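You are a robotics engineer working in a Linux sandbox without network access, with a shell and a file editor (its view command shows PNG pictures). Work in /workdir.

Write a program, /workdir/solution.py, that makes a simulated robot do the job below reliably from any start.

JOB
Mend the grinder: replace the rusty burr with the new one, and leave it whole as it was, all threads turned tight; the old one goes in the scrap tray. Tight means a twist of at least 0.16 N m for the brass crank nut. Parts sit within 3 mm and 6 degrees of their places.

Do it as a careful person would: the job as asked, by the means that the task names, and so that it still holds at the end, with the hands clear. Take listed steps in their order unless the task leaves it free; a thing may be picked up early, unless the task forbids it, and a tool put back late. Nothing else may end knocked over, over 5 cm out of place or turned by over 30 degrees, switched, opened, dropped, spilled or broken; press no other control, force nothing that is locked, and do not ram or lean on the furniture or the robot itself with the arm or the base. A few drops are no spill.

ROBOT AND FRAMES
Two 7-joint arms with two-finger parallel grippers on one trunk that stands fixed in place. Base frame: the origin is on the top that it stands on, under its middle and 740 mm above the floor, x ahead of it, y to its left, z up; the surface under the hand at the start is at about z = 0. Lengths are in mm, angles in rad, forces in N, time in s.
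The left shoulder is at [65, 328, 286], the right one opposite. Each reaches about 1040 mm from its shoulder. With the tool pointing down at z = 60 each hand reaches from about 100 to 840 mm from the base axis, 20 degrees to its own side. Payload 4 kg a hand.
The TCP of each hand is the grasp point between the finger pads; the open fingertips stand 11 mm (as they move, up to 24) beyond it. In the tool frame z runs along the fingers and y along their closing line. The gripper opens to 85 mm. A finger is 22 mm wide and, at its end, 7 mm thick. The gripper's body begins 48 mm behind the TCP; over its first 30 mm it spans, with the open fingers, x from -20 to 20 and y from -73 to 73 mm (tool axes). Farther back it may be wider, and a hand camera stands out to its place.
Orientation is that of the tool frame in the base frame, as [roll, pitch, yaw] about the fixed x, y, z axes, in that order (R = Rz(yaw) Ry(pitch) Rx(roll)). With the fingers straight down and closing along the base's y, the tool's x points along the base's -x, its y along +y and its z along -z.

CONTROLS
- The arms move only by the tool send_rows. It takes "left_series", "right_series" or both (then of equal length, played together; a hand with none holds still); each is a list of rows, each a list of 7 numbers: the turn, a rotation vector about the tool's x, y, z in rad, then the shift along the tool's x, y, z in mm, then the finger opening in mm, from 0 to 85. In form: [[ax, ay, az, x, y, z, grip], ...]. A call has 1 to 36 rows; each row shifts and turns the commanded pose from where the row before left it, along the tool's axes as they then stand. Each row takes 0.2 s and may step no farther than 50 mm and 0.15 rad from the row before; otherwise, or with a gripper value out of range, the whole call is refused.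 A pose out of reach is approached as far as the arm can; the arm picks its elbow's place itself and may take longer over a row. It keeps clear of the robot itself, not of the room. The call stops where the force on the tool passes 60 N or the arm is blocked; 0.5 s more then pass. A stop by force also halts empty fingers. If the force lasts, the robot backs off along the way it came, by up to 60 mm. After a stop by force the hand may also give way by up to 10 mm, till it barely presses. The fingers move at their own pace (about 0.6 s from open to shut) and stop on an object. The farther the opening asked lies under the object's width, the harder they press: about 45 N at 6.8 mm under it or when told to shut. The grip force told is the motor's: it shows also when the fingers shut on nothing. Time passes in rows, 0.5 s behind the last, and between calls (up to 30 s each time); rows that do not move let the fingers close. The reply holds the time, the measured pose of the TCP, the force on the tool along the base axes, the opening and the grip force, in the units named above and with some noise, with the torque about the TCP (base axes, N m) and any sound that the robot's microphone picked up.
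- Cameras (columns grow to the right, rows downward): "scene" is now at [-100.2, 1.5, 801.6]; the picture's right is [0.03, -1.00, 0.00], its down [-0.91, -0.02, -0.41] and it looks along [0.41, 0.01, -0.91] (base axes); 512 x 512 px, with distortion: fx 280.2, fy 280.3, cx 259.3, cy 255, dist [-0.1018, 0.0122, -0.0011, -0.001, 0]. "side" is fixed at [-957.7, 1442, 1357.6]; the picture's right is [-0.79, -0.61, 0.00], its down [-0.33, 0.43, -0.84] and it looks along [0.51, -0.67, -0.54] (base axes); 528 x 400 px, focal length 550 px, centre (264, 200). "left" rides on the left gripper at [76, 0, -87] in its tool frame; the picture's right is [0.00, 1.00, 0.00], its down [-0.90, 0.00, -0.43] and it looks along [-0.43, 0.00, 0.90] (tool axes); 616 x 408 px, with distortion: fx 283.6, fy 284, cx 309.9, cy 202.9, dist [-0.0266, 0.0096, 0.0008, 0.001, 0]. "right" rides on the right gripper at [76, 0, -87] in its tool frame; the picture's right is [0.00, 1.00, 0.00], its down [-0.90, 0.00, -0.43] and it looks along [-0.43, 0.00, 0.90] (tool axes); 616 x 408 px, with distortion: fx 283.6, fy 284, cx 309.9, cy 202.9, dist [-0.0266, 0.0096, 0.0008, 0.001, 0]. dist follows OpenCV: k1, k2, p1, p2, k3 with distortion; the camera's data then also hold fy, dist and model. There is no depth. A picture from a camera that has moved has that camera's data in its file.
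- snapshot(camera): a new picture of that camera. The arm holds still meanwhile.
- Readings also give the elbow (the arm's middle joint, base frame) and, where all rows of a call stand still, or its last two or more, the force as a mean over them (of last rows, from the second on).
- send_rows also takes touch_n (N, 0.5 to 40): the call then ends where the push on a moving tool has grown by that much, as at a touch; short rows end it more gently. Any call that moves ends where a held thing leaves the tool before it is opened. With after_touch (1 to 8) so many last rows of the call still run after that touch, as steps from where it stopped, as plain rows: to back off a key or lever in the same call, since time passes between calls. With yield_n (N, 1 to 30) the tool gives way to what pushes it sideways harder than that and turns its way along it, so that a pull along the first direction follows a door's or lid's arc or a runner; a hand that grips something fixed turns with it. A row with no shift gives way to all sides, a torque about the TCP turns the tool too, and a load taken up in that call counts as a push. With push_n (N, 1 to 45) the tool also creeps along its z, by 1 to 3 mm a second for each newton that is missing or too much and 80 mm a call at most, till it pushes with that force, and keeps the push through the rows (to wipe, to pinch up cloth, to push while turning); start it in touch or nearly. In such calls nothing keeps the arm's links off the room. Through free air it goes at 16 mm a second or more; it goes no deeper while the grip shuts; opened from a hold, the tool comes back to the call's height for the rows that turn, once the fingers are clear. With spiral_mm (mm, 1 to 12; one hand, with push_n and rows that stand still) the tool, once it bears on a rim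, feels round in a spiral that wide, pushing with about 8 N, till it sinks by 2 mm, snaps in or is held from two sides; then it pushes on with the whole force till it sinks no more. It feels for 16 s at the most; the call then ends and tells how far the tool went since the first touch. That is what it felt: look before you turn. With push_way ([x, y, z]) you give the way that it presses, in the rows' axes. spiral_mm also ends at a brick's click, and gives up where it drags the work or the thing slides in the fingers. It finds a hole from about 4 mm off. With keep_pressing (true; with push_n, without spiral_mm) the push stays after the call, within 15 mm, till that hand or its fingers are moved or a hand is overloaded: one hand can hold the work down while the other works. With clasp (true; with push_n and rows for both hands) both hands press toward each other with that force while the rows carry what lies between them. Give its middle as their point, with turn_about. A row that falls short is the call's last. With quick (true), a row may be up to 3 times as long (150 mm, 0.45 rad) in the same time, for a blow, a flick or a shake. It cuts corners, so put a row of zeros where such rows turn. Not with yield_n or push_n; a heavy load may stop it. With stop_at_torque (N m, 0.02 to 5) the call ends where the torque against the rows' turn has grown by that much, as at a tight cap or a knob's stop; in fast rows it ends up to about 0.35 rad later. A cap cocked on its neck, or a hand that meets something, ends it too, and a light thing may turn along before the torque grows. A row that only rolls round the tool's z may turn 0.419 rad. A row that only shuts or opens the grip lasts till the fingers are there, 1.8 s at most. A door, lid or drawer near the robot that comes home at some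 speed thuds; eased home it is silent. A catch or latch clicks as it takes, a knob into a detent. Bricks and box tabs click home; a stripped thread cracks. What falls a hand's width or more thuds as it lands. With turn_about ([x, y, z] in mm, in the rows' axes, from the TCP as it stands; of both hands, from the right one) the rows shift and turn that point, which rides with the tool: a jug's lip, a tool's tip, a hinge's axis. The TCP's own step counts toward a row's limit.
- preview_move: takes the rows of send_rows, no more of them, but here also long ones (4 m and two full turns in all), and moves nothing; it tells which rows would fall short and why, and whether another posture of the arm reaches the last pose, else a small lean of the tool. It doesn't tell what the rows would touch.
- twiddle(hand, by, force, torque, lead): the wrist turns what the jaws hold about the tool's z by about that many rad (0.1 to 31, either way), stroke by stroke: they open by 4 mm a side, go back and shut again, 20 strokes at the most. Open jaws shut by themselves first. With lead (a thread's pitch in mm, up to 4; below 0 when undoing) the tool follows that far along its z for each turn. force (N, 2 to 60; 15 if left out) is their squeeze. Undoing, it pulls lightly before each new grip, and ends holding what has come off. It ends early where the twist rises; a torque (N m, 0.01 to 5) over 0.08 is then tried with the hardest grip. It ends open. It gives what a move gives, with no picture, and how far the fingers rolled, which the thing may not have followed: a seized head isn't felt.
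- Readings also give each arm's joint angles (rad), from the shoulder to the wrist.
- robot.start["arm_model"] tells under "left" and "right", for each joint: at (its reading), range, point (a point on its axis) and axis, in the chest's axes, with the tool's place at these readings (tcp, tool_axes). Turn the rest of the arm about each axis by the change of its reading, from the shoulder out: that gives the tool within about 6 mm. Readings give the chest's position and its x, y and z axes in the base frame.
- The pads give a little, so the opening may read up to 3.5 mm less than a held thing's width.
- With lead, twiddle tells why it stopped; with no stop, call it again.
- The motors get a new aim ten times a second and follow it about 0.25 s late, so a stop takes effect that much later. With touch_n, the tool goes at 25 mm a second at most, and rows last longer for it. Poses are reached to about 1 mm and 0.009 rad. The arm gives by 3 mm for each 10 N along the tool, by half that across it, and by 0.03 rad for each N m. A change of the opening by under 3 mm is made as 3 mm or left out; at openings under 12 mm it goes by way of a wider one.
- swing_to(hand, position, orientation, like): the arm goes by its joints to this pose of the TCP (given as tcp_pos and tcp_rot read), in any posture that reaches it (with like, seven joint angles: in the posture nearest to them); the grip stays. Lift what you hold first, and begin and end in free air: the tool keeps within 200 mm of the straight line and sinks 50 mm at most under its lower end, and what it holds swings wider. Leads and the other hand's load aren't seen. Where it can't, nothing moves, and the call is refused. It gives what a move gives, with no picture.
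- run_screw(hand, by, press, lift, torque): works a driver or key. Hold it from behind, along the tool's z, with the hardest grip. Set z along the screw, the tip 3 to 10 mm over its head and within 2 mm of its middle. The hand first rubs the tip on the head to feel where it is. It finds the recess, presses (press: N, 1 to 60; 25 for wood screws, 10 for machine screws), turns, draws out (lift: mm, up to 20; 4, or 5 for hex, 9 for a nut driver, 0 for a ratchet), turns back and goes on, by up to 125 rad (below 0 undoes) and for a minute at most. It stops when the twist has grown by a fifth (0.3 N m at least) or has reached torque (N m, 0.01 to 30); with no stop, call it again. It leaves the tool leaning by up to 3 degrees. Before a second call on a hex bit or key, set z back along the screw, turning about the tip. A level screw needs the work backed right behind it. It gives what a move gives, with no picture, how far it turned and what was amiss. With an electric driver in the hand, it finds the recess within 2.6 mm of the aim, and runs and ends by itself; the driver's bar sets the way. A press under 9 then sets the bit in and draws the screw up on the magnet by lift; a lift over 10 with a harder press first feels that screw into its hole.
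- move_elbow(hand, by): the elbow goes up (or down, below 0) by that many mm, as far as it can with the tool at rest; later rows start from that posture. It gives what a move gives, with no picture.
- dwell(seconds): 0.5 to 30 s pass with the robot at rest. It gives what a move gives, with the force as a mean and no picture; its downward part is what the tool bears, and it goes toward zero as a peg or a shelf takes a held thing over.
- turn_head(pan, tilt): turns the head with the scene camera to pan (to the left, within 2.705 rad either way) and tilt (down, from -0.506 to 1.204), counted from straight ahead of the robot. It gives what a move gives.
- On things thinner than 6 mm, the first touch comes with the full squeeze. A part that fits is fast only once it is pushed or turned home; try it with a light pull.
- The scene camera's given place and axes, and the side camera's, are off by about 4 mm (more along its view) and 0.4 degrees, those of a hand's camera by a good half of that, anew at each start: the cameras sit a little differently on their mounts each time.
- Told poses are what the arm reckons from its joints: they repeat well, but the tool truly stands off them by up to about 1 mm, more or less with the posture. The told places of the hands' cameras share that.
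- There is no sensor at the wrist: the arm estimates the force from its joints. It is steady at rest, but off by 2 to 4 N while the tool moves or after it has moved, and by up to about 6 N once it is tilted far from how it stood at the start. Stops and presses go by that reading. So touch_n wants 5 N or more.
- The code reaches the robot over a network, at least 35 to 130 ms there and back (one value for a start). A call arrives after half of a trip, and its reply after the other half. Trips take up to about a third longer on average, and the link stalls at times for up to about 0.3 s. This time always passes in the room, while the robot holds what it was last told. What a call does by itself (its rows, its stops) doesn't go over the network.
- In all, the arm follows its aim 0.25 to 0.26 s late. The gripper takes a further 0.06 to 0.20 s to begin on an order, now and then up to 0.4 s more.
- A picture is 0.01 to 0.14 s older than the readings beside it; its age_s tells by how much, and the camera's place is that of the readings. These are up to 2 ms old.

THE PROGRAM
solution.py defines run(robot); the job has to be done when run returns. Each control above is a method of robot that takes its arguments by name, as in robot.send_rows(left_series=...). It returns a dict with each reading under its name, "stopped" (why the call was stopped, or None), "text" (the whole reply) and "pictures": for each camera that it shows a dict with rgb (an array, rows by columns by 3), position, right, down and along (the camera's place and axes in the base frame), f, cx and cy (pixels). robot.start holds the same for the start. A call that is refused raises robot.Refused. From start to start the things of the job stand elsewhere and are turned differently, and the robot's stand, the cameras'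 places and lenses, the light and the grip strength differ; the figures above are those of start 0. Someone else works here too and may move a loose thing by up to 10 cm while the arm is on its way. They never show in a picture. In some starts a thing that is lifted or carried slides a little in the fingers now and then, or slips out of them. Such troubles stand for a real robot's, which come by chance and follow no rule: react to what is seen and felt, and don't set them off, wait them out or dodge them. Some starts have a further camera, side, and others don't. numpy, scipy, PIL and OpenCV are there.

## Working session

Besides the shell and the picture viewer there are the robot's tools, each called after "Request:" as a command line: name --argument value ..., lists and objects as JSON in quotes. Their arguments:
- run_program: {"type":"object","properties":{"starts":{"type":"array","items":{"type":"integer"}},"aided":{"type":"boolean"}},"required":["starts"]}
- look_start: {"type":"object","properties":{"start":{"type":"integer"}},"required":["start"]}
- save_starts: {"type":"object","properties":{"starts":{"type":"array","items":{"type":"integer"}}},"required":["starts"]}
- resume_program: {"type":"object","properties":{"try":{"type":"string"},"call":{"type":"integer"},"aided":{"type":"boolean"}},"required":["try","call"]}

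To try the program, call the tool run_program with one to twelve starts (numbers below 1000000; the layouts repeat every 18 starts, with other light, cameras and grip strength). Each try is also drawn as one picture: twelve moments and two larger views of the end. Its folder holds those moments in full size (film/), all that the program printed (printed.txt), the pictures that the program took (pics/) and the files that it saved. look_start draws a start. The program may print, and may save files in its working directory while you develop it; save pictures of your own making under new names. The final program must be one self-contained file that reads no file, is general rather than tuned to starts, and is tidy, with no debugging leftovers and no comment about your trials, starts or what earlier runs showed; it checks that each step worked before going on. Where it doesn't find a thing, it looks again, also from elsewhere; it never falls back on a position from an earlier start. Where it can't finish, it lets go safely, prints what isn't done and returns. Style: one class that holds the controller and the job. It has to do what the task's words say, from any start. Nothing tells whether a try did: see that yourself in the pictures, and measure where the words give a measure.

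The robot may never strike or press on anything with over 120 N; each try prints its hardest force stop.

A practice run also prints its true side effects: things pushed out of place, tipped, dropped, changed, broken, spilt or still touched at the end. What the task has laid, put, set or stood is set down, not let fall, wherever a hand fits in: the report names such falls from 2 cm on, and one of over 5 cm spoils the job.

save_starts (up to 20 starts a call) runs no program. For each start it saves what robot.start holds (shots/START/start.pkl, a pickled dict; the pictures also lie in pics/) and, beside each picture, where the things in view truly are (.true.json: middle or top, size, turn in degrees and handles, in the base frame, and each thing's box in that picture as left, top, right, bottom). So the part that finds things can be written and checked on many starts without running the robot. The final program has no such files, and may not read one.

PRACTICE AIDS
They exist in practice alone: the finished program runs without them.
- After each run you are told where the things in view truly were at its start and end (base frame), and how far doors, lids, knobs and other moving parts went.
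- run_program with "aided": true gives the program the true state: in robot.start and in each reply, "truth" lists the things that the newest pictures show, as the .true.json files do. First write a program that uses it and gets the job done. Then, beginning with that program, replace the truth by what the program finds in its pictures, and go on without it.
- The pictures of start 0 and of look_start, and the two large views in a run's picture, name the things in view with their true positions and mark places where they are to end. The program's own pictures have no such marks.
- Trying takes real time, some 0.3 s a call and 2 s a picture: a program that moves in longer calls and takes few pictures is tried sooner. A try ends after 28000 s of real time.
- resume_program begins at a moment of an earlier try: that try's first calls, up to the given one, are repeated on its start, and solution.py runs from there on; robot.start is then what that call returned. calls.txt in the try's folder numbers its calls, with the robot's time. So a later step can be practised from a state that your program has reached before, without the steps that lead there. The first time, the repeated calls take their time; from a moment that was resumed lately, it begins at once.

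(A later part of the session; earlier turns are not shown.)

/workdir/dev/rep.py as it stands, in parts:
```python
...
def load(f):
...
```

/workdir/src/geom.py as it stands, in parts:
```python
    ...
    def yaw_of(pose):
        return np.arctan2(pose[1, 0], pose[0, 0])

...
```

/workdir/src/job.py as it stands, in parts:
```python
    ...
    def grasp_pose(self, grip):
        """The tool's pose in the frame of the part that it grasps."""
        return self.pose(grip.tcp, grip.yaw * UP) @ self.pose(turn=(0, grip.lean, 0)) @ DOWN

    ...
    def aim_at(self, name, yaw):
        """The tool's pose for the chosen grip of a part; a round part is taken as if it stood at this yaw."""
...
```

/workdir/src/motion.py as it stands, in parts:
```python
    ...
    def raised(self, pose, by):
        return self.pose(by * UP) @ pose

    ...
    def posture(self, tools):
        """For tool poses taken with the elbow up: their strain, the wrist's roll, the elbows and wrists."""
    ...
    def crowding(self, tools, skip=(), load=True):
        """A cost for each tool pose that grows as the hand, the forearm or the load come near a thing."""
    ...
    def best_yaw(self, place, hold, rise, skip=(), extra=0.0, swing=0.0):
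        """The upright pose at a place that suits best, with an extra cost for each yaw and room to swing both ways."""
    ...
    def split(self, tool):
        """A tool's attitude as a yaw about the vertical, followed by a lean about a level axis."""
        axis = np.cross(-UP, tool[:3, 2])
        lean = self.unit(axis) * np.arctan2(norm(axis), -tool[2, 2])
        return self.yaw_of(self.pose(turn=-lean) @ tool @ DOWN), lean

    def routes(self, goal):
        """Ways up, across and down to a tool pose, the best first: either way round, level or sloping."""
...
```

View /workdir/runs/060_start152/film.png

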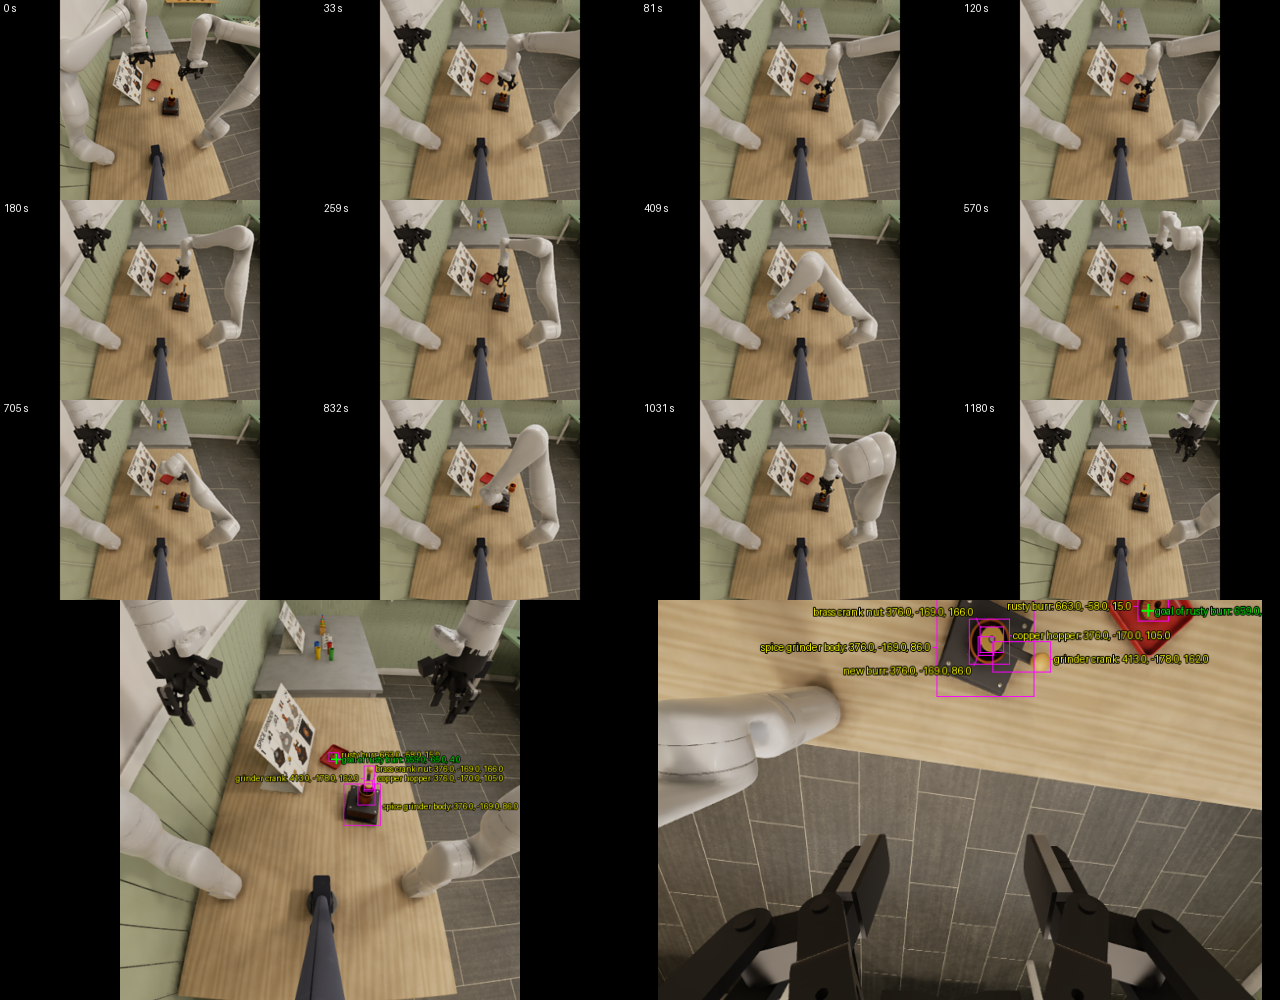

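```bash
cd /workdir && cat > dev/ends.py <<'E'
import sys, glob, cv2, numpy as np
ims=[]
for d in sorted(glob.glob('/workdir/runs/%s_start*'%sys.argv[1])):
    f=sorted(glob.glob(d+'/pics/*.png'))[-1]
    im=cv2.imread(f); im=((im/255.)**0.7*255).astype(np.uint8)[10:330,148:468][::-1,::-1].copy()
    cv2.putText(im,d.split('start')[1],(5,20),0,0.6,(0,255,0),2); ims.append(im)
while len(ims)%4: ims.append(ims[0]*0)
cv2.imwrite('/tmp/m1.png',np.vstack([np.hstack(ims[i:i+4]) for i in range(0,len(ims),4)]))
E
ls runs/060_start152/pics | tail -4; python3 dev/ends.py 060
```

```text
756_right.json
756_right.png
760_right.json
760_right.png
```

View /tmp/m1.png

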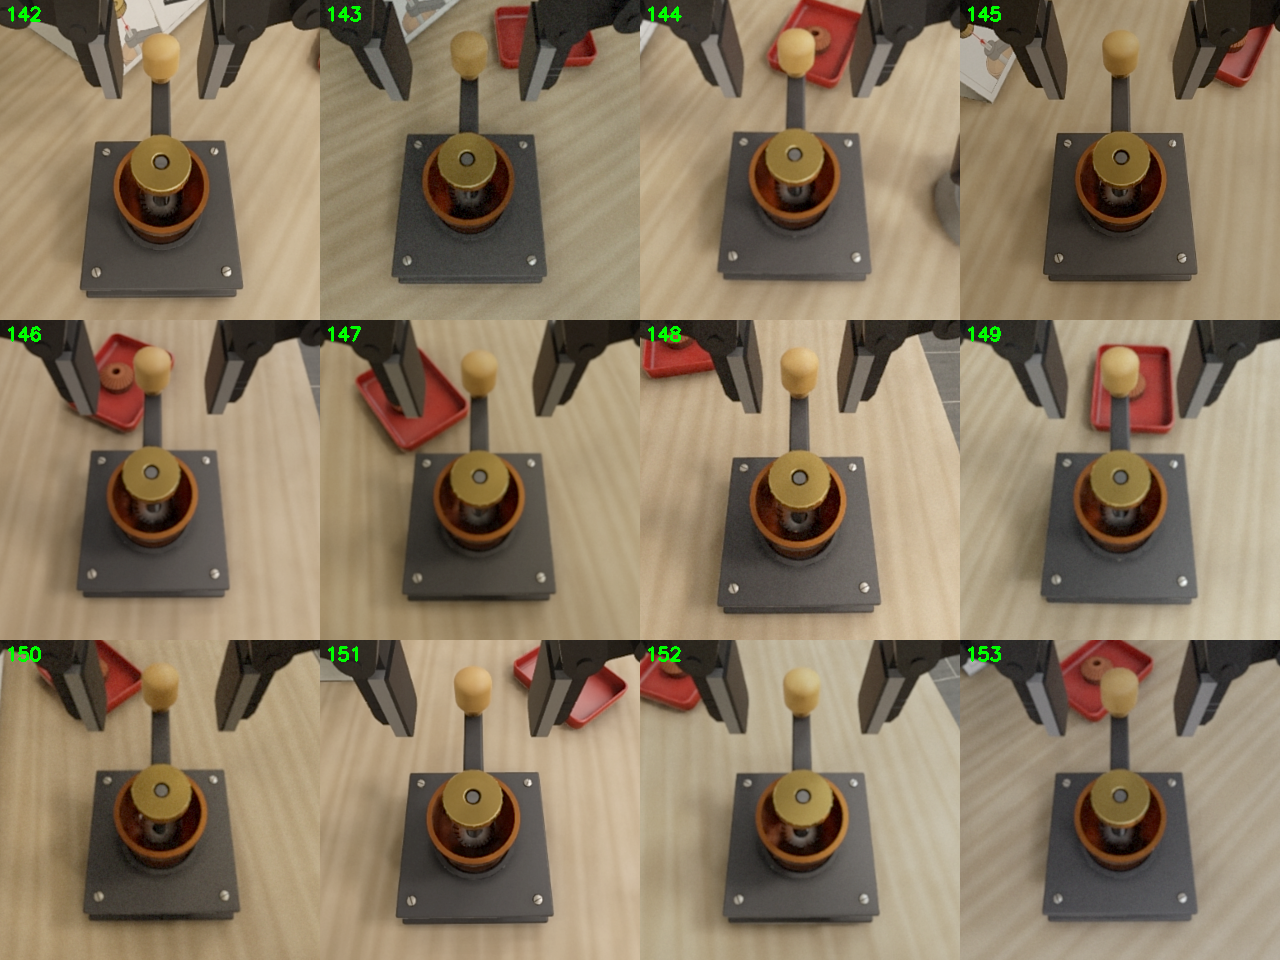

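Request:
run_program --starts '[154,155,156,157,158,159,172,173,174,175,176,177]'

```text
start 154: the program ran to its end; ended at 683 s after 420 calls; force stops 0; side effects: none; picture: runs/061_start154/film.png
truly, at the start (base frame, mm): spice grinder body middle [694.0, -185.0, 86.0], turned -12.0 degrees; new burr middle [532.0, -42.0, 11.0], turned -3.0 degrees; copper hopper middle [694.0, -185.0, 105.0], turned -12.0 degrees; grinder crank middle [731.0, -193.0, 162.0], turned -12.0 degrees; brass crank nut middle [694.0, -185.0, 166.0], turned -12.0 degrees; scrap tray top [915.0, -80.0, 4.0], turned -22.0 degrees
truly, at the end (base frame, mm): spice grinder body middle [694.0, -185.0, 86.0], turned -12.0 degrees; new burr middle [694.0, -185.0, 86.0], turned 28.0 degrees; copper hopper middle [694.0, -185.0, 105.0], turned -17.0 degrees; grinder crank middle [731.0, -193.0, 162.0], turned -12.0 degrees; brass crank nut middle [694.0, -185.0, 166.0], turned 84.0 degrees; rusty burr middle [919.0, -74.0, 15.0], turned 45.0 degrees; scrap tray top [915.0, -80.0, 4.0], turned -22.0 degrees
The grinder is mended.

start 155: the program ran to its end; ended at 693 s after 426 calls; force stops 0; side effects: none; picture: runs/061_start155/film.png
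truly, at the start (base frame, mm): spice grinder body middle [482.0, -149.0, 86.0], turned -41.0 degrees; new burr middle [432.0, -1.0, 11.0], turned 177.0 degrees; copper hopper middle [482.0, -149.0, 105.0], turned -41.0 degrees; grinder crank middle [511.0, -174.0, 162.0], turned -41.0 degrees; brass crank nut middle [482.0, -149.0, 166.0], turned -41.0 degrees; rusty burr middle [482.0, -149.0, 86.0], turned -41.0 degrees; scrap tray top [703.0, -23.0, 4.0], turned 34.0 degrees; spice grinder leaflet middle [638.0, 204.0, 133.0], turned 9.0 degrees
truly, at the end (base frame, mm): spice grinder body middle [482.0, -149.0, 86.0], turned -41.0 degrees; new burr middle [482.0, -149.0, 86.0], turned -53.0 degrees; copper hopper middle [483.0, -149.0, 105.0], turned -50.0 degrees; grinder crank middle [511.0, -174.0, 162.0], turned -41.0 degrees; brass crank nut middle [482.0, -149.0, 166.0], turned 33.0 degrees; rusty burr middle [708.0, -26.0, 15.0], turned -55.0 degrees; scrap tray top [703.0, -23.0, 4.0], turned 34.0 degrees
Setback: the hopper has slipped out of the fingers.
The grinder is mended.

start 156: the program ran to its end; ended at 692 s after 416 calls; force stops 0; side effects: none; picture: runs/061_start156/film.png
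truly, at the start (base frame, mm): spice grinder body middle [562.0, -33.0, 86.0], turned 58.0 degrees; new burr middle [413.0, 86.0, 11.0], turned 80.0 degrees; copper hopper middle [562.0, -33.0, 105.0], turned 58.0 degrees; grinder crank middle [582.0, 0.0, 162.0], turned 58.0 degrees; brass crank nut middle [562.0, -33.0, 166.0], turned 58.0 degrees; rusty burr middle [562.0, -33.0, 86.0], turned 58.0 degrees; scrap tray top [803.0, -92.0, 4.0], turned 35.0 degrees
truly, at the end (base frame, mm): spice grinder body middle [562.0, -33.0, 86.0], turned 58.0 degrees; new burr middle [562.0, -33.0, 86.0], turned -177.0 degrees; copper hopper middle [561.0, -33.0, 105.0], turned 57.0 degrees; grinder crank middle [582.0, -1.0, 162.0], turned 57.0 degrees; brass crank nut middle [562.0, -33.0, 166.0], turned -103.0 degrees; rusty burr middle [809.0, -94.0, 15.0], turned -51.0 degrees; scrap tray top [803.0, -92.0, 4.0], turned 35.0 degrees
The grinder is mended.

start 157: the program ran to its end; ended at 669 s after 407 calls; force stops 0; side effects: none; picture: runs/061_start157/film.png
truly, at the start (base frame, mm): spice grinder body middle [591.0, -3.0, 86.0], turned -37.0 degrees; new burr middle [366.0, -82.0, 11.0], turned 32.0 degrees; copper hopper middle [591.0, -3.0, 105.0], turned -37.0 degrees; grinder crank middle [621.0, -26.0, 162.0], turned -37.0 degrees; brass crank nut middle [591.0, -3.0, 166.0], turned -37.0 degrees; scrap tray top [802.0, -142.0, 4.0], turned 94.0 degrees
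truly, at the end (base frame, mm): spice grinder body middle [591.0, -3.0, 86.0], turned -37.0 degrees; new burr middle [591.0, -3.0, 86.0], turned -18.0 degrees; copper hopper middle [590.0, -3.0, 105.0], turned -28.0 degrees; grinder crank middle [621.0, -25.0, 162.0], turned -36.0 degrees; brass crank nut middle [591.0, -3.0, 166.0], turned 115.0 degrees; rusty burr middle [807.0, -143.0, 15.0], turned -137.0 degrees; scrap tray top [802.0, -142.0, 4.0], turned 94.0 degrees
Setback: the arm fell short of its aim.
The grinder is mended.

start 158: the program ran to its end; ended at 876 s after 505 calls; force stops 0; side effects: none; picture: runs/061_start158/film.png
truly, at the start (base frame, mm): spice grinder body middle [245.0, 66.0, 86.0], turned -65.0 degrees; new burr middle [162.0, 206.0, 11.0], turned 8.0 degrees; copper hopper middle [245.0, 66.0, 105.0], turned -65.0 degrees; grinder crank middle [261.0, 31.0, 162.0], turned -65.0 degrees; brass crank nut middle [245.0, 66.0, 166.0], turned -65.0 degrees; rusty burr middle [245.0, 66.0, 86.0], turned -65.0 degrees; scrap tray top [313.0, -183.0, 4.0], turned -93.0 degrees; spice grinder leaflet middle [565.0, -216.0, 133.0], turned -89.0 degrees; scrap tray middle [313.0, -183.0, 11.0], turned -93.0 degrees
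truly, at the end (base frame, mm): spice grinder body middle [246.0, 66.0, 86.0], turned -65.0 degrees; new burr middle [245.0, 65.0, 86.0], turned -163.0 degrees; copper hopper middle [246.0, 65.0, 105.0], turned 53.0 degrees; grinder crank middle [262.0, 31.0, 162.0], turned -65.0 degrees; brass crank nut middle [246.0, 66.0, 166.0], turned 13.0 degrees; rusty burr middle [323.0, -184.0, 15.0], turned 67.0 degrees; scrap tray top [313.0, -183.0, 4.0], turned -93.0 degrees
Setback: the hopper has slipped out of the fingers.
Setback: the crank has slipped out of the fingers.
The grinder is mended.

start 159: the program ran to its end; ended at 724 s after 447 calls; force stops 0; side effects: none; picture: runs/061_start159/film.png
truly, at the start (base frame, mm): spice grinder body middle [617.0, 143.0, 86.0], turned 172.0 degrees; new burr middle [730.0, -99.0, 11.0], turned -74.0 degrees; copper hopper middle [617.0, 143.0, 105.0], turned 172.0 degrees; grinder crank middle [579.0, 148.0, 162.0], turned 172.0 degrees; brass crank nut middle [617.0, 143.0, 166.0], turned 172.0 degrees; scrap tray top [433.0, 102.0, 4.0], turned 145.0 degrees; spice grinder leaflet middle [428.0, -198.0, 133.0], turned -163.0 degrees; scrap tray middle [433.0, 102.0, 11.0], turned 145.0 degrees
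truly, at the end (base frame, mm): spice grinder body middle [617.0, 143.0, 86.0], turned 172.0 degrees; new burr middle [617.0, 143.0, 86.0], turned -59.0 degrees; copper hopper middle [617.0, 142.0, 105.0], turned 173.0 degrees; grinder crank middle [579.0, 148.0, 162.0], turned 172.0 degrees; brass crank nut middle [617.0, 143.0, 166.0], turned -96.0 degrees; rusty burr middle [438.0, 105.0, 15.0], turned -169.0 degrees; scrap tray top [433.0, 102.0, 4.0], turned 145.0 degrees; spice grinder leaflet middle [428.0, -198.0, 133.0], turned -163.0 degrees
Setback: the new burr has slipped out of the fingers.
The grinder is mended.

start 172: the program ran to its end; ended at 649 s after 392 calls; force stops 0; side effects: none; picture: runs/061_start172/film.png
truly, at the start (base frame, mm): spice grinder body middle [694.0, -185.0, 86.0], turned -12.0 degrees; new burr middle [532.0, -42.0, 11.0], turned -3.0 degrees; copper hopper middle [694.0, -185.0, 105.0], turned -12.0 degrees; grinder crank middle [731.0, -193.0, 162.0], turned -12.0 degrees; brass crank nut middle [694.0, -185.0, 166.0], turned -12.0 degrees; scrap tray top [915.0, -80.0, 4.0], turned -22.0 degrees
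truly, at the end (base frame, mm): spice grinder body middle [694.0, -185.0, 86.0], turned -12.0 degrees; new burr middle [695.0, -186.0, 86.0], turned 27.0 degrees; copper hopper middle [694.0, -185.0, 105.0], turned -1.0 degrees; grinder crank middle [731.0, -193.0, 162.0], turned -12.0 degrees; brass crank nut middle [694.0, -185.0, 166.0], turned 95.0 degrees; rusty burr middle [919.0, -77.0, 15.0], turned 47.0 degrees; scrap tray top [915.0, -80.0, 4.0], turned -22.0 degrees
The grinder is mended.

start 173: the program ran to its end; ended at 636 s after 386 calls; force stops 0; side effects: none; picture: runs/061_start173/film.png
truly, at the start (base frame, mm): spice grinder body middle [482.0, -149.0, 86.0], turned -41.0 degrees; new burr middle [432.0, -1.0, 11.0], turned 178.0 degrees; copper hopper middle [482.0, -149.0, 105.0], turned -41.0 degrees; grinder crank middle [511.0, -174.0, 162.0], turned -41.0 degrees; brass crank nut middle [482.0, -149.0, 166.0], turned -41.0 degrees; rusty burr middle [482.0, -149.0, 86.0], turned -41.0 degrees; scrap tray top [703.0, -22.0, 4.0], turned 34.0 degrees
truly, at the end (base frame, mm): spice grinder body middle [482.0, -149.0, 86.0], turned -41.0 degrees; new burr middle [482.0, -149.0, 86.0], turned -165.0 degrees; copper hopper middle [483.0, -149.0, 105.0], turned -41.0 degrees; grinder crank middle [511.0, -174.0, 162.0], turned -41.0 degrees; brass crank nut middle [482.0, -149.0, 166.0], turned 34.0 degrees; rusty burr middle [708.0, -25.0, 15.0], turned -55.0 degrees; scrap tray top [703.0, -22.0, 4.0], turned 34.0 degrees
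The grinder is mended.

start 174: the program ran to its end; ended at 434 s after 262 calls; force stops 0; side effects: none; picture: runs/061_start174/film.png
truly, at the start (base frame, mm): spice grinder body middle [562.0, -33.0, 86.0], turned 58.0 degrees; new burr middle [413.0, 86.0, 11.0], turned 80.0 degrees; copper hopper middle [562.0, -33.0, 105.0], turned 58.0 degrees; grinder crank middle [582.0, 0.0, 162.0], turned 58.0 degrees; brass crank nut middle [562.0, -33.0, 166.0], turned 58.0 degrees; rusty burr middle [562.0, -33.0, 86.0], turned 58.0 degrees; scrap tray top [803.0, -92.0, 4.0], turned 35.0 degrees
truly, at the end (base frame, mm): spice grinder body middle [409.0, 35.0, 57.0], turned 65.0 degrees; new burr middle [391.0, -140.0, 11.0], turned -102.0 degrees; copper hopper middle [285.0, 40.0, 33.0], turned 87.0 degrees; grinder crank middle [510.0, -246.0, 20.0], turned -170.0 degrees; brass crank nut middle [662.0, -199.0, 8.0], turned 118.0 degrees; rusty burr middle [809.0, -94.0, 15.0], turned -52.0 degrees; scrap tray top [803.0, -92.0, 4.0], turned 35.0 degrees
Stopped: the body is nowhere to be seen. Not done: fitting the new burr, fitting the hopper, fitting the crank, fitting the nut, levelling the crank.

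start 175: the program ran to its end; ended at 671 s after 389 calls; force stops 0; side effects: none; picture: runs/061_start175/film.png
truly, at the start (base frame, mm): spice grinder body middle [591.0, -2.0, 86.0], turned -37.0 degrees; new burr middle [366.0, -81.0, 11.0], turned 32.0 degrees; copper hopper middle [591.0, -2.0, 105.0], turned -37.0 degrees; grinder crank middle [621.0, -25.0, 162.0], turned -37.0 degrees; brass crank nut middle [591.0, -2.0, 166.0], turned -37.0 degrees; scrap tray top [802.0, -142.0, 4.0], turned 94.0 degrees
truly, at the end (base frame, mm): spice grinder body middle [591.0, -2.0, 86.0], turned -37.0 degrees; new burr middle [592.0, -2.0, 86.0], turned -109.0 degrees; copper hopper middle [591.0, -2.0, 105.0], turned -37.0 degrees; grinder crank middle [621.0, -26.0, 162.0], turned -38.0 degrees; brass crank nut middle [591.0, -2.0, 166.0], turned 45.0 degrees; rusty burr middle [808.0, -142.0, 15.0], turned -137.0 degrees; scrap tray top [802.0, -142.0, 4.0], turned 94.0 degrees
The grinder is mended.

start 176: the program ran to its end; ended at 661 s after 390 calls; force stops 0; side effects: none; picture: runs/061_start176/film.png
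truly, at the start (base frame, mm): spice grinder body middle [245.0, 66.0, 86.0], turned -65.0 degrees; new burr middle [162.0, 206.0, 11.0], turned 7.0 degrees; copper hopper middle [245.0, 66.0, 105.0], turned -65.0 degrees; grinder crank middle [261.0, 31.0, 162.0], turned -65.0 degrees; brass crank nut middle [245.0, 66.0, 166.0], turned -65.0 degrees; rusty burr middle [245.0, 66.0, 86.0], turned -65.0 degrees; scrap tray top [313.0, -183.0, 4.0], turned -93.0 degrees; spice grinder leaflet middle [565.0, -216.0, 133.0], turned -89.0 degrees; scrap tray middle [313.0, -183.0, 11.0], turned -93.0 degrees
truly, at the end (base frame, mm): spice grinder body middle [246.0, 66.0, 86.0], turned -65.0 degrees; new burr middle [246.0, 66.0, 86.0], turned -163.0 degrees; copper hopper middle [246.0, 66.0, 105.0], turned -70.0 degrees; grinder crank middle [262.0, 32.0, 162.0], turned -65.0 degrees; brass crank nut middle [246.0, 66.0, 166.0], turned 24.0 degrees; rusty burr middle [323.0, -182.0, 15.0], turned 67.0 degrees; scrap tray top [313.0, -183.0, 4.0], turned -93.0 degrees
The grinder is mended.

start 177: the program ran to its end; ended at 633 s after 406 calls; force stops 0; side effects: none; picture: runs/061_start177/film.png
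truly, at the start (base frame, mm): spice grinder body middle [617.0, 143.0, 86.0], turned 172.0 degrees; new burr middle [730.0, -99.0, 11.0], turned -74.0 degrees; copper hopper middle [617.0, 143.0, 105.0], turned 172.0 degrees; grinder crank middle [579.0, 148.0, 162.0], turned 172.0 degrees; brass crank nut middle [617.0, 143.0, 166.0], turned 172.0 degrees; rusty burr middle [617.0, 143.0, 86.0], turned 172.0 degrees; scrap tray top [433.0, 102.0, 4.0], turned 145.0 degrees; spice grinder leaflet middle [428.0, -198.0, 133.0], turned -163.0 degrees; scrap tray middle [433.0, 102.0, 11.0], turned 145.0 degrees
truly, at the end (base frame, mm): spice grinder body middle [617.0, 143.0, 86.0], turned 172.0 degrees; new burr middle [617.0, 143.0, 86.0], turned 26.0 degrees; copper hopper middle [617.0, 143.0, 105.0], turned 162.0 degrees; grinder crank middle [579.0, 148.0, 162.0], turned 172.0 degrees; brass crank nut middle [617.0, 143.0, 166.0], turned -96.0 degrees; rusty burr middle [437.0, 103.0, 15.0], turned -169.0 degrees; scrap tray top [433.0, 102.0, 4.0], turned 145.0 degrees; spice grinder leaflet middle [428.0, -198.0, 133.0], turned -163.0 degrees
The grinder is mended.
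```

```bash
cd /workdir; tail -60 runs/061_start174/calls.txt | tr '\n' ';'; echo; ls runs/061_start174/pics | grep png | tr '\n' ' '; ls runs/061_start174/film
```

```text
203 354.1 s preview_move;204 358.1 s send_rows;205 358.1 s snapshot;206 358.8 s preview_move;207 360.3 s send_rows;208 360.4 s snapshot;209 361.1 s preview_move;210 363.2 s send_rows;211 363.2 s snapshot;212 363.7 s preview_move;213 365.9 s send_rows;214 365.9 s snapshot;215 366.6 s preview_move;216 368.7 s send_rows;217 368.8 s snapshot;218 369.5 s preview_move;219 371.6 s send_rows;220 371.6 s snapshot;221 372.2 s preview_move;222 374.4 s send_rows;223 374.4 s snapshot;224 375.1 s preview_move;225 377.2 s send_rows;226 377.2 s snapshot;227 378.1 s preview_move;228 380.2 s send_rows;229 380.2 s snapshot;230 380.9 s preview_move;231 383.2 s send_rows;232 383.3 s snapshot;233 384.1 s preview_move;234 387.0 s send_rows;235 387.0 s snapshot;236 387.6 s preview_move;237 390.6 s send_rows;238 390.6 s snapshot;239 391.2 s preview_move;240 393.6 s send_rows;241 393.6 s snapshot;242 394.3 s preview_move;243 396.4 s send_rows;244 396.5 s snapshot;245 397.1 s preview_move;246 399.2 s send_rows;247 399.3 s snapshot;248 400.1 s preview_move;249 405.9 s send_rows;250 405.9 s snapshot;251 406.4 s preview_move;252 407.1 s send_rows;253 407.6 s preview_move;254 411.9 s send_rows;255 420.0 s send_rows;256 422.0 s send_rows;257 424.7 s send_rows;258 425.6 s send_rows;259 428.9 s send_rows;260 429.0 s snapshot;261 429.2 s preview_move;262 434.1 s send_rows;
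000_left.png 000_right.png 000_scene.png 000_side.png 005_scene.png 009_right.png 012_right.png 017_right.png 021_right.png 024_right.png 030_right.png 122_right.png 132_right.png 138_right.png 151_right.png 161_right.png 166_right.png 178_right.png 188_right.png 194_right.png 203_right.png 208_right.png 210_right.png 215_right.png 222_right.png 230_right.png 234_right.png 239_right.png 242_right.png 245_right.png 248_right.png 251_right.png 254_right.png 258_right.png 261_right.png 264_right.png 267_right.png 270_right.png 273_right.png 276_right.png 280_right.png 283_right.png 286_right.png 289_right.png 300_right.png 00_0s.png
01_19s.png
02_42s.png
03_68s.png
04_93s.png
05_117s.png
06_143s.png
07_182s.png
08_229s.png
09_291s.png
10_372s.png
11_434s.png
```

View /workdir/runs/061_start174/film.png

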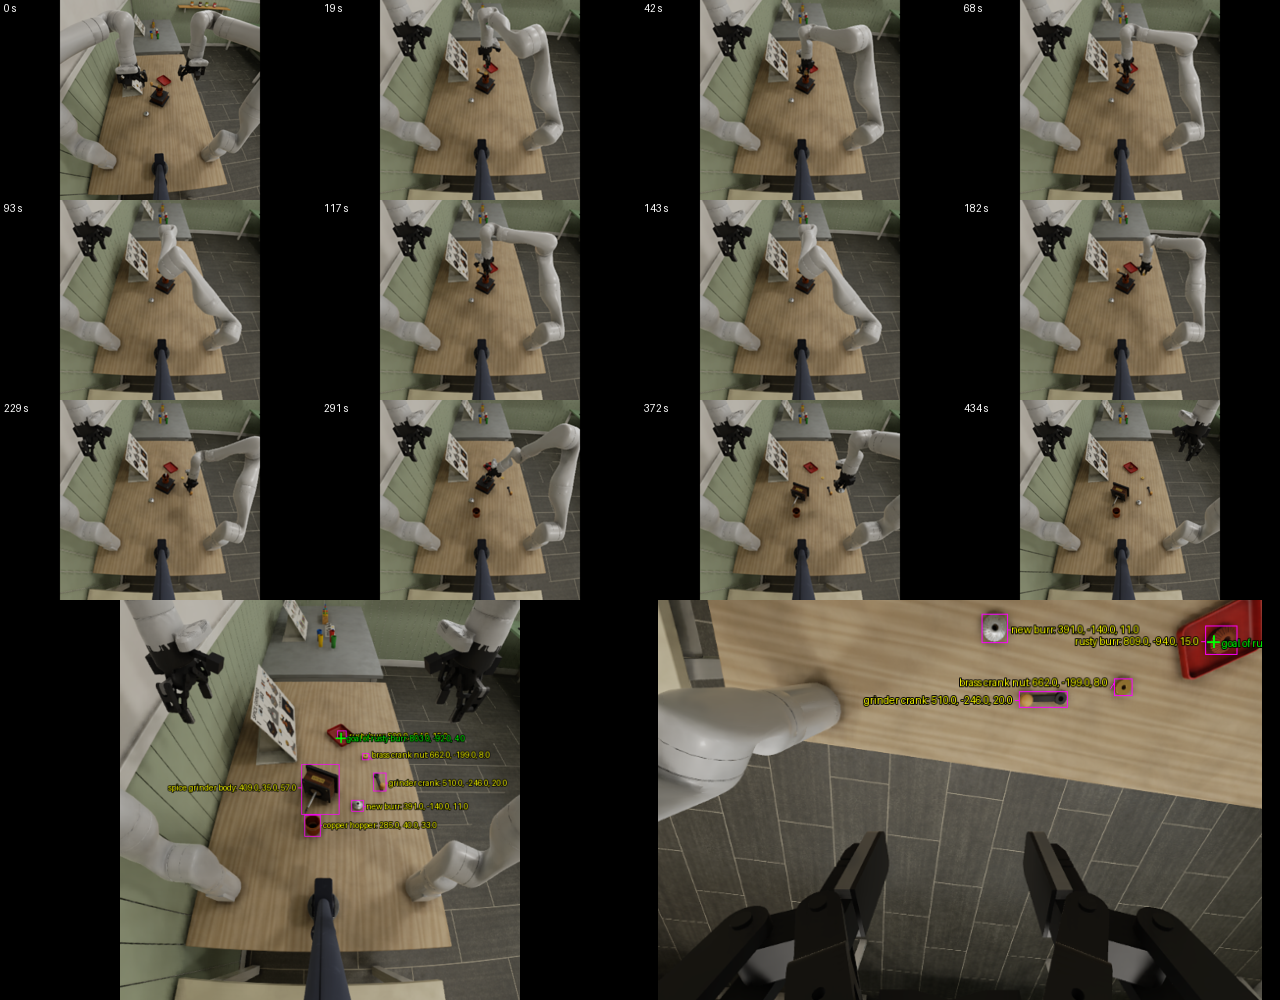

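```bash
cd /workdir && sed -n 150,203p runs/061_start174/calls.txt | tr '\n' ';'; echo; python3 - <<'E'
import json,cv2,numpy as np,glob
ims=[]
for n in (194,203,208,210,215,222,230,234,239):
    p=json.load(open('runs/061_start174/pics/%03d_right.json'%n)); print(n,np.round(p['position']),np.round(p['along'],2),np.round(p['down'],2))
    im=cv2.resize(cv2.imread('runs/061_start174/pics/%03d_right.png'%n),(462,306))[::-1,::-1].copy(); cv2.putText(im,str(n),(5,20),0,0.6,(0,255,0),2); ims.append(im)
cv2.imwrite('/tmp/m1.png',np.vstack([np.hstack(ims[i:i+3]) for i in range(0,9,3)]))
E
echo; for r in runs/049_start84 runs/053_start120; do echo == $r; awk '/> install new burr/{f=1} /> close_on new burr/{f=0} f' $r/log.txt | grep -v "refine\|= True\|> locate" | tr -s ' ' | cut -c1-170 | head -14; done
```

```text
150 265.9 s send_rows;151 268.0 s send_rows;152 270.7 s send_rows;153 271.9 s send_rows;154 275.2 s send_rows;155 275.2 s snapshot;156 276.2 s send_rows;157 276.4 s preview_move;158 279.9 s send_rows;159 284.0 s move_elbow;160 285.2 s send_rows;161 285.3 s snapshot;162 286.1 s send_rows;163 290.9 s send_rows;164 291.6 s send_rows;165 293.3 s send_rows;166 295.2 s send_rows;167 295.9 s send_rows;168 301.0 s send_rows;169 301.1 s snapshot;170 301.4 s preview_move;171 305.3 s send_rows;172 310.5 s send_rows;173 310.6 s snapshot;174 314.0 s send_rows;175 314.0 s snapshot;176 316.8 s send_rows;177 319.6 s send_rows;178 320.5 s send_rows;179 323.9 s send_rows;180 323.9 s snapshot;181 325.0 s send_rows;182 325.1 s preview_move;183 329.0 s send_rows;184 330.9 s move_elbow;185 331.7 s send_rows;186 331.8 s snapshot;187 332.6 s send_rows;188 335.1 s send_rows;189 335.9 s send_rows;190 336.6 s send_rows;191 337.4 s send_rows;192 338.2 s send_rows;193 338.9 s send_rows;194 338.9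 s snapshot;195 341.0 s send_rows;196 342.3 s send_rows;197 343.7 s send_rows;198 343.7 s snapshot;199 344.1 s preview_move;200 351.8 s send_rows;201 353.6 s send_rows;202 353.6 s snapshot;203 354.1 s preview_move;
194 [562. -33. 340.] [ 0.04  0.23 -0.97] [-0.16 -0.96 -0.23]
203 [561. -32. 330.] [ 0.04  0.22 -0.97] [-0.17 -0.96 -0.22]
208 [819. -92. 258.] [ 0.19 -0.12 -0.98] [-0.85  0.48 -0.22]
210 [809. -92. 198.] [ 0.2  -0.12 -0.97] [-0.84  0.49 -0.23]
215 [810. -93. 218.] [ 0.2  -0.11 -0.97] [-0.84  0.49 -0.23]
222 [420.  80. 212.] [ 0.11 -0.2  -0.97] [-0.49  0.84 -0.23]
230 [413.  87. 162.] [ 0.11 -0.2  -0.97] [-0.49  0.84 -0.23]
234 [412.  88. 186.] [ 0.1  -0.2  -0.97] [-0.49  0.84 -0.22]
239 [563. -36. 333.] [ 0.03  0.22 -0.97] [-0.17 -0.96 -0.22]

== runs/049_start84
 325.9 > install new burr
 325.9 > take new burr
 325.9 > approach new burr
 327.1 #171 send_ro 1 [803.3 -89.7 102.5] w 62.0 F [-0.7 -1.3 -0.5] q [ 0.7 1.1 0.4 0.9 0.4 0.9 -1.3] ez 464 
 327.1 > travel
 331.6 #172 send_ro 19 [401.5 91.4 190.9] w 62.0 F [-1.7 -1.7 0.9] q [ 1.4 0.8 0.4 1.3 0.4 1.3 -1.9] ez 572 
 335.9 #173 send_ro 10 12 [402.2 90.9 97.6] w 62.0 F [-1.7 -1.2 1.4] q [ 1.4 0.9 0.4 1.4 0.3 1.1 -2. ] ez 529 
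 335.9 > find new burr
 335.9 #174 PIC 21
 336.8 #175 send_ro 1 [408.8 90.6 98. ] w 62.0 F [-1.4 -0.7 0.3] q [ 1.4 1. 0.4 1.3 0.3 1.1 -2. ] ez 527 
 339.3 #176 send_ro 6 8 [408.5 89.8 47.6] w 62.0 F [-2. -1.4 0.8] q [ 1.4 1. 0.4 1.4 0.3 1. -2.1] ez 498 
 340.1 #177 send_ro 1 [408.2 90.3 45.3] w 62.0 F [-0.9 -1.7 2.2] q [ 1.4 1. 0.4 1.3 0.3 1. -2.1] ez 496 
 340.1 > find new burr 2.5
 340.1 #178 PIC 22
== runs/053_start120
 328.9 > install new burr
 328.9 > take new burr
 328.9 > approach new burr
 330.0 #172 send_ro 1 [802.4 -91. 101.9] w 62.1 F [ 0.9 0.5 -1.5] q [ 0.8 1.2 0.8 0.9 -0.2 0.8 -1. ] ez 435 
 330.0 > travel
 336.3 #173 send_ro 28 [406.5 79.4 118.2] w 62.1 F [1.2 0.5 1.4] q [ 1.8 0.9 1. 1.7 -0.1 0.7 -1.4] ez 527 
 338.5 #174 move_el 61.21361282164662 [407. 79.4 118.5] w 62.1 F [0.4 0.3 1.3] q [ 1.5 0.8 0.4 1.6 0.6 0.8 -1.9] ez 582 
 339.9 #175 send_ro 3 12 [406.7 80.3 96.7] w 62.1 F [0.9 1. 2.4] q [ 1.5 0.8 0.4 1.7 0.6 0.8 -2. ] ez 568 
 339.9 > find new burr
 339.9 #176 PIC 21
 340.8 #177 send_ro 1 [408.2 86.8 97. ] w 62.1 F [-0.4 0.2 1.6] q [ 1.5 0.8 0.4 1.6 0.5 0.8 -2. ] ez 567 
 343.3 #178 send_ro 5 8 [408.4 87.4 47.6] w 62.1 F [1.1 0.3 2.1] q [ 1.5 0.9 0.4 1.6 0.5 0.7 -2. ] ez 535 
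 344.1 #179 send_ro 1 [408.5 87.1 45.2] w 62.1 F [0.7 0.5 1.5] q [ 1.5 0.9 0.4 1.6 0.6 0.7 -2. ] ez 532 
 344.1 > find new burr 2.5
```

View /tmp/m1.png

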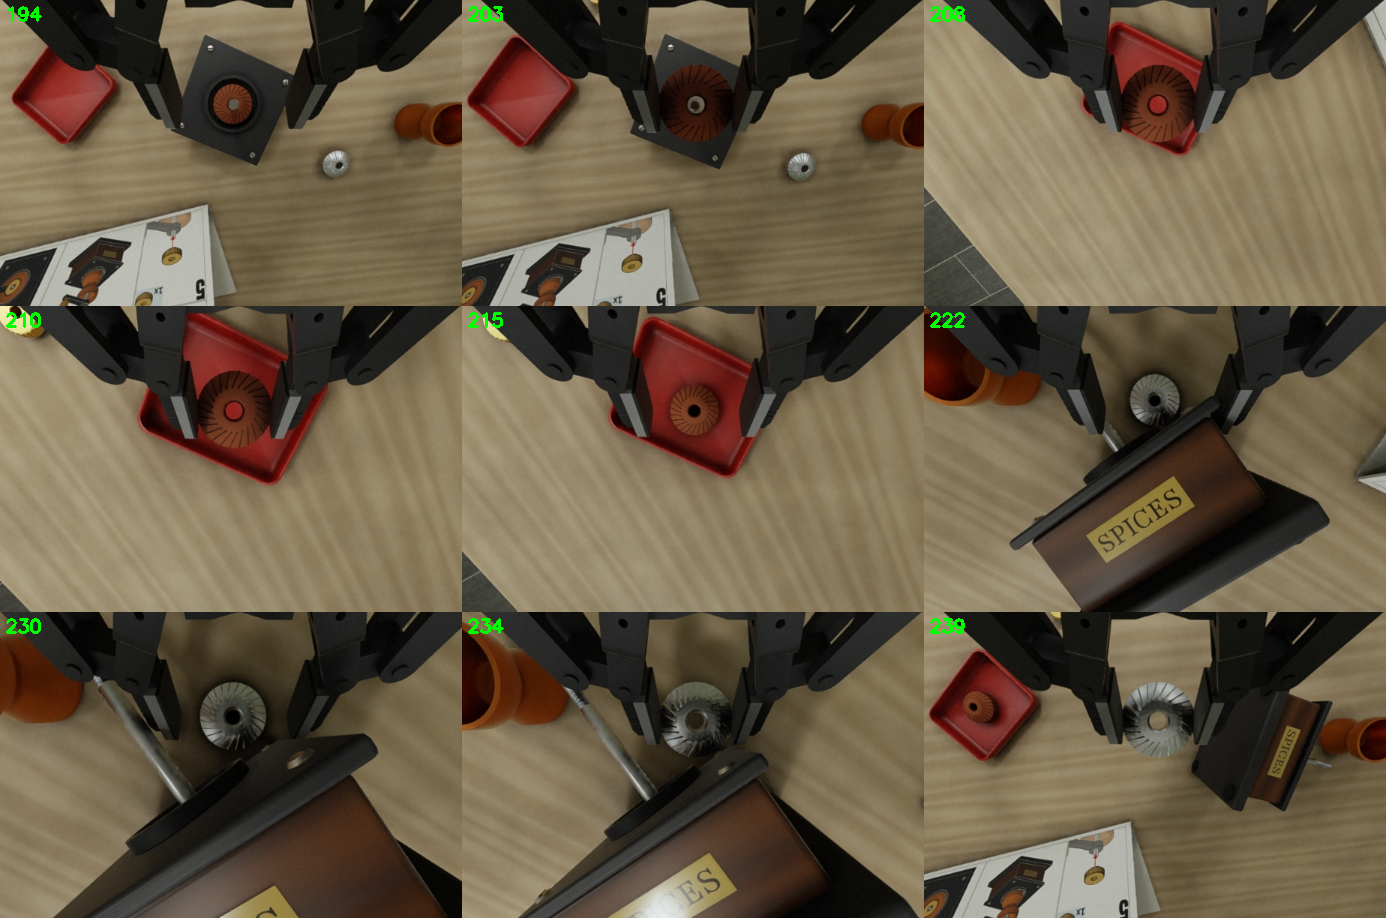

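```bash
cd /workdir && cat > /tmp/e3.py <<'E'
import sys; sys.path.insert(0,'/workdir/dev')
from rep import *
m,v=load('/workdir/runs/053_start120/v_020.pkl')
m.readings['right_joint angles']=[0.8,1.2,0.8,0.9,-0.2,0.8,-1.0]
print({k:x[:3,3].round() for k,x in m.at.items()}, m.aim[:3,3], np.degrees(m.split(m.aim)[0]))
name='new burr'; m.grip=m.GRIPS[name]
place,grasp=m.at[name][:3,3],m.grasp_pose(m.grip)
y0=m.yaw_of(m.best_yaw(place,grasp,70,[name]))
for dy in (0,-10,10,-20,20):
  for sh in ((0,0),(10,-8)):
    goal=m.raised(m.aim_at(name,y0+np.radians(dy)),70); goal[:2,3]+=sh
    print('yaw',round(np.degrees(y0)+dy),goal[:3,3])
    for r in m.routes(goal)[:3]:
        a=np.array(r[:-1]); c=m.crowding(a)
        print('   z',a[[0,len(a)//2,-1],2,3],'n',len(a),'crowd %.1f'%c.max(),'gap %.0f'%(35-10*np.sqrt(c.max())),'strain %.1f'%m.posture(a)[0].max(), 'ends %.1f %.1f'%(c[0],c[-1]))
E
python3 /tmp/e3.py; ls dev
```

```text
{'leaflet': array([896., 278.,   0.]), 'body': array([561., -33.,  -1.]), 'old burr': array([808., -94.,   4.]), 'hopper': array([ 421., -140.,   -0.]), 'crank': array([ 546., -240.,    0.]), 'nut': array([ 662., -201.,   -0.]), 'tray': array([803., -91.,  -1.]), 'new burr': array([412.,  79.,   0.]), 'idle hand': array([350., 285., 511.])} [802.4 -91.1 101.8] 149.8033422189957
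yaw 160 [407.   80.5  97. ]
   z [240. 232. 120.] n 16 crowd 2.1 gap 21 strain 0.1 ends 0.0 0.0
   z [270. 260. 120.] n 16 crowd 3.0 gap 18 strain 0.8 ends 0.0 0.0
yaw 160 [417.   72.5  97. ]
   z [270. 270. 120.] n 15 crowd 1.3 gap 24 strain 0.8 ends 0.0 0.0
   z [240. 240. 120.] n 15 crowd 4.2 gap 14 strain 0.1 ends 0.0 0.0
   z [240. 240. 240.] n 15 crowd 6.9 gap 9 strain 0.1 ends 0.0 6.9
yaw 150 [407.4  81.4  97. ]
   z [190. 190. 190.] n 16 crowd 13.2 gap -1 strain 0.0 ends 0.0 8.7
yaw 150 [417.4  73.4  97. ]
   z [190. 190. 190.] n 15 crowd 13.2 gap -1 strain 0.0 ends 0.0 8.6
yaw 170 [406.8  79.6  97. ]
   z [240. 240. 240.] n 16 crowd 0.0 gap 35 strain 0.1 ends 0.0 0.0
   z [270. 270. 270.] n 16 crowd 0.0 gap 35 strain 0.8 ends 0.0 0.0
   z [300. 300. 300.] n 16 crowd 0.0 gap 35 strain 2.6 ends 0.0 0.0
yaw 170 [416.8  71.6  97. ]
   z [240. 240. 240.] n 15 crowd 0.0 gap 35 strain 0.1 ends 0.0 0.0
   z [270. 270. 270.] n 15 crowd 0.0 gap 35 strain 0.8 ends 0.0 0.0
   z [300. 300. 300.] n 15 crowd 0.0 gap 35 strain 2.6 ends 0.0 0.0
yaw 140 [407.9  82.1  97. ]
   z [190. 190. 190.] n 16 crowd 13.2 gap -1 strain 0.0 ends 0.0 8.7
yaw 140 [417.9  74.1  97. ]
   z [190. 190. 190.] n 15 crowd 13.2 gap -1 strain 0.0 ends 0.0 8.6
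yaw 180 [406.7  78.7  97. ]
   z [240. 240. 240.] n 16 crowd 0.0 gap 35 strain 0.1 ends 0.0 0.0
   z [270. 270. 270.] n 16 crowd 0.0 gap 35 strain 0.8 ends 0.0 0.0
   z [300. 300. 300.] n 16 crowd 0.0 gap 35 strain 2.6 ends 0.0 0.0
yaw 180 [416.7  70.7  97. ]
   z [240. 240. 240.] n 15 crowd 0.0 gap 35 strain 0.1 ends 0.0 0.0
   z [270. 270. 270.] n 15 crowd 0.0 gap 35 strain 0.8 ends 0.0 0.0
   z [300. 300. 300.] n 15 crowd 0.0 gap 35 strain 2.6 ends 0.0 0.0
base.py
base2.py
cam.py
crk.py
data.py
drop.py
e1.py
e10.py
e11.py
e2.py
e3.py
e4.py
e5.py
e6.py
e7.py
e8.py
e9.py
ed.py
ends.py
evi.py
evl.py
evt.py
evw.py
final_v1.py
final_v2.py
final_v3.py
kin.py
lg.sh
log.py
miss.py
mont.py
off.py
pic.py
rep.py
res.py
sab.py
sum.sh
t1.py
t2.py
t3.py
t4.py
t5.py
```

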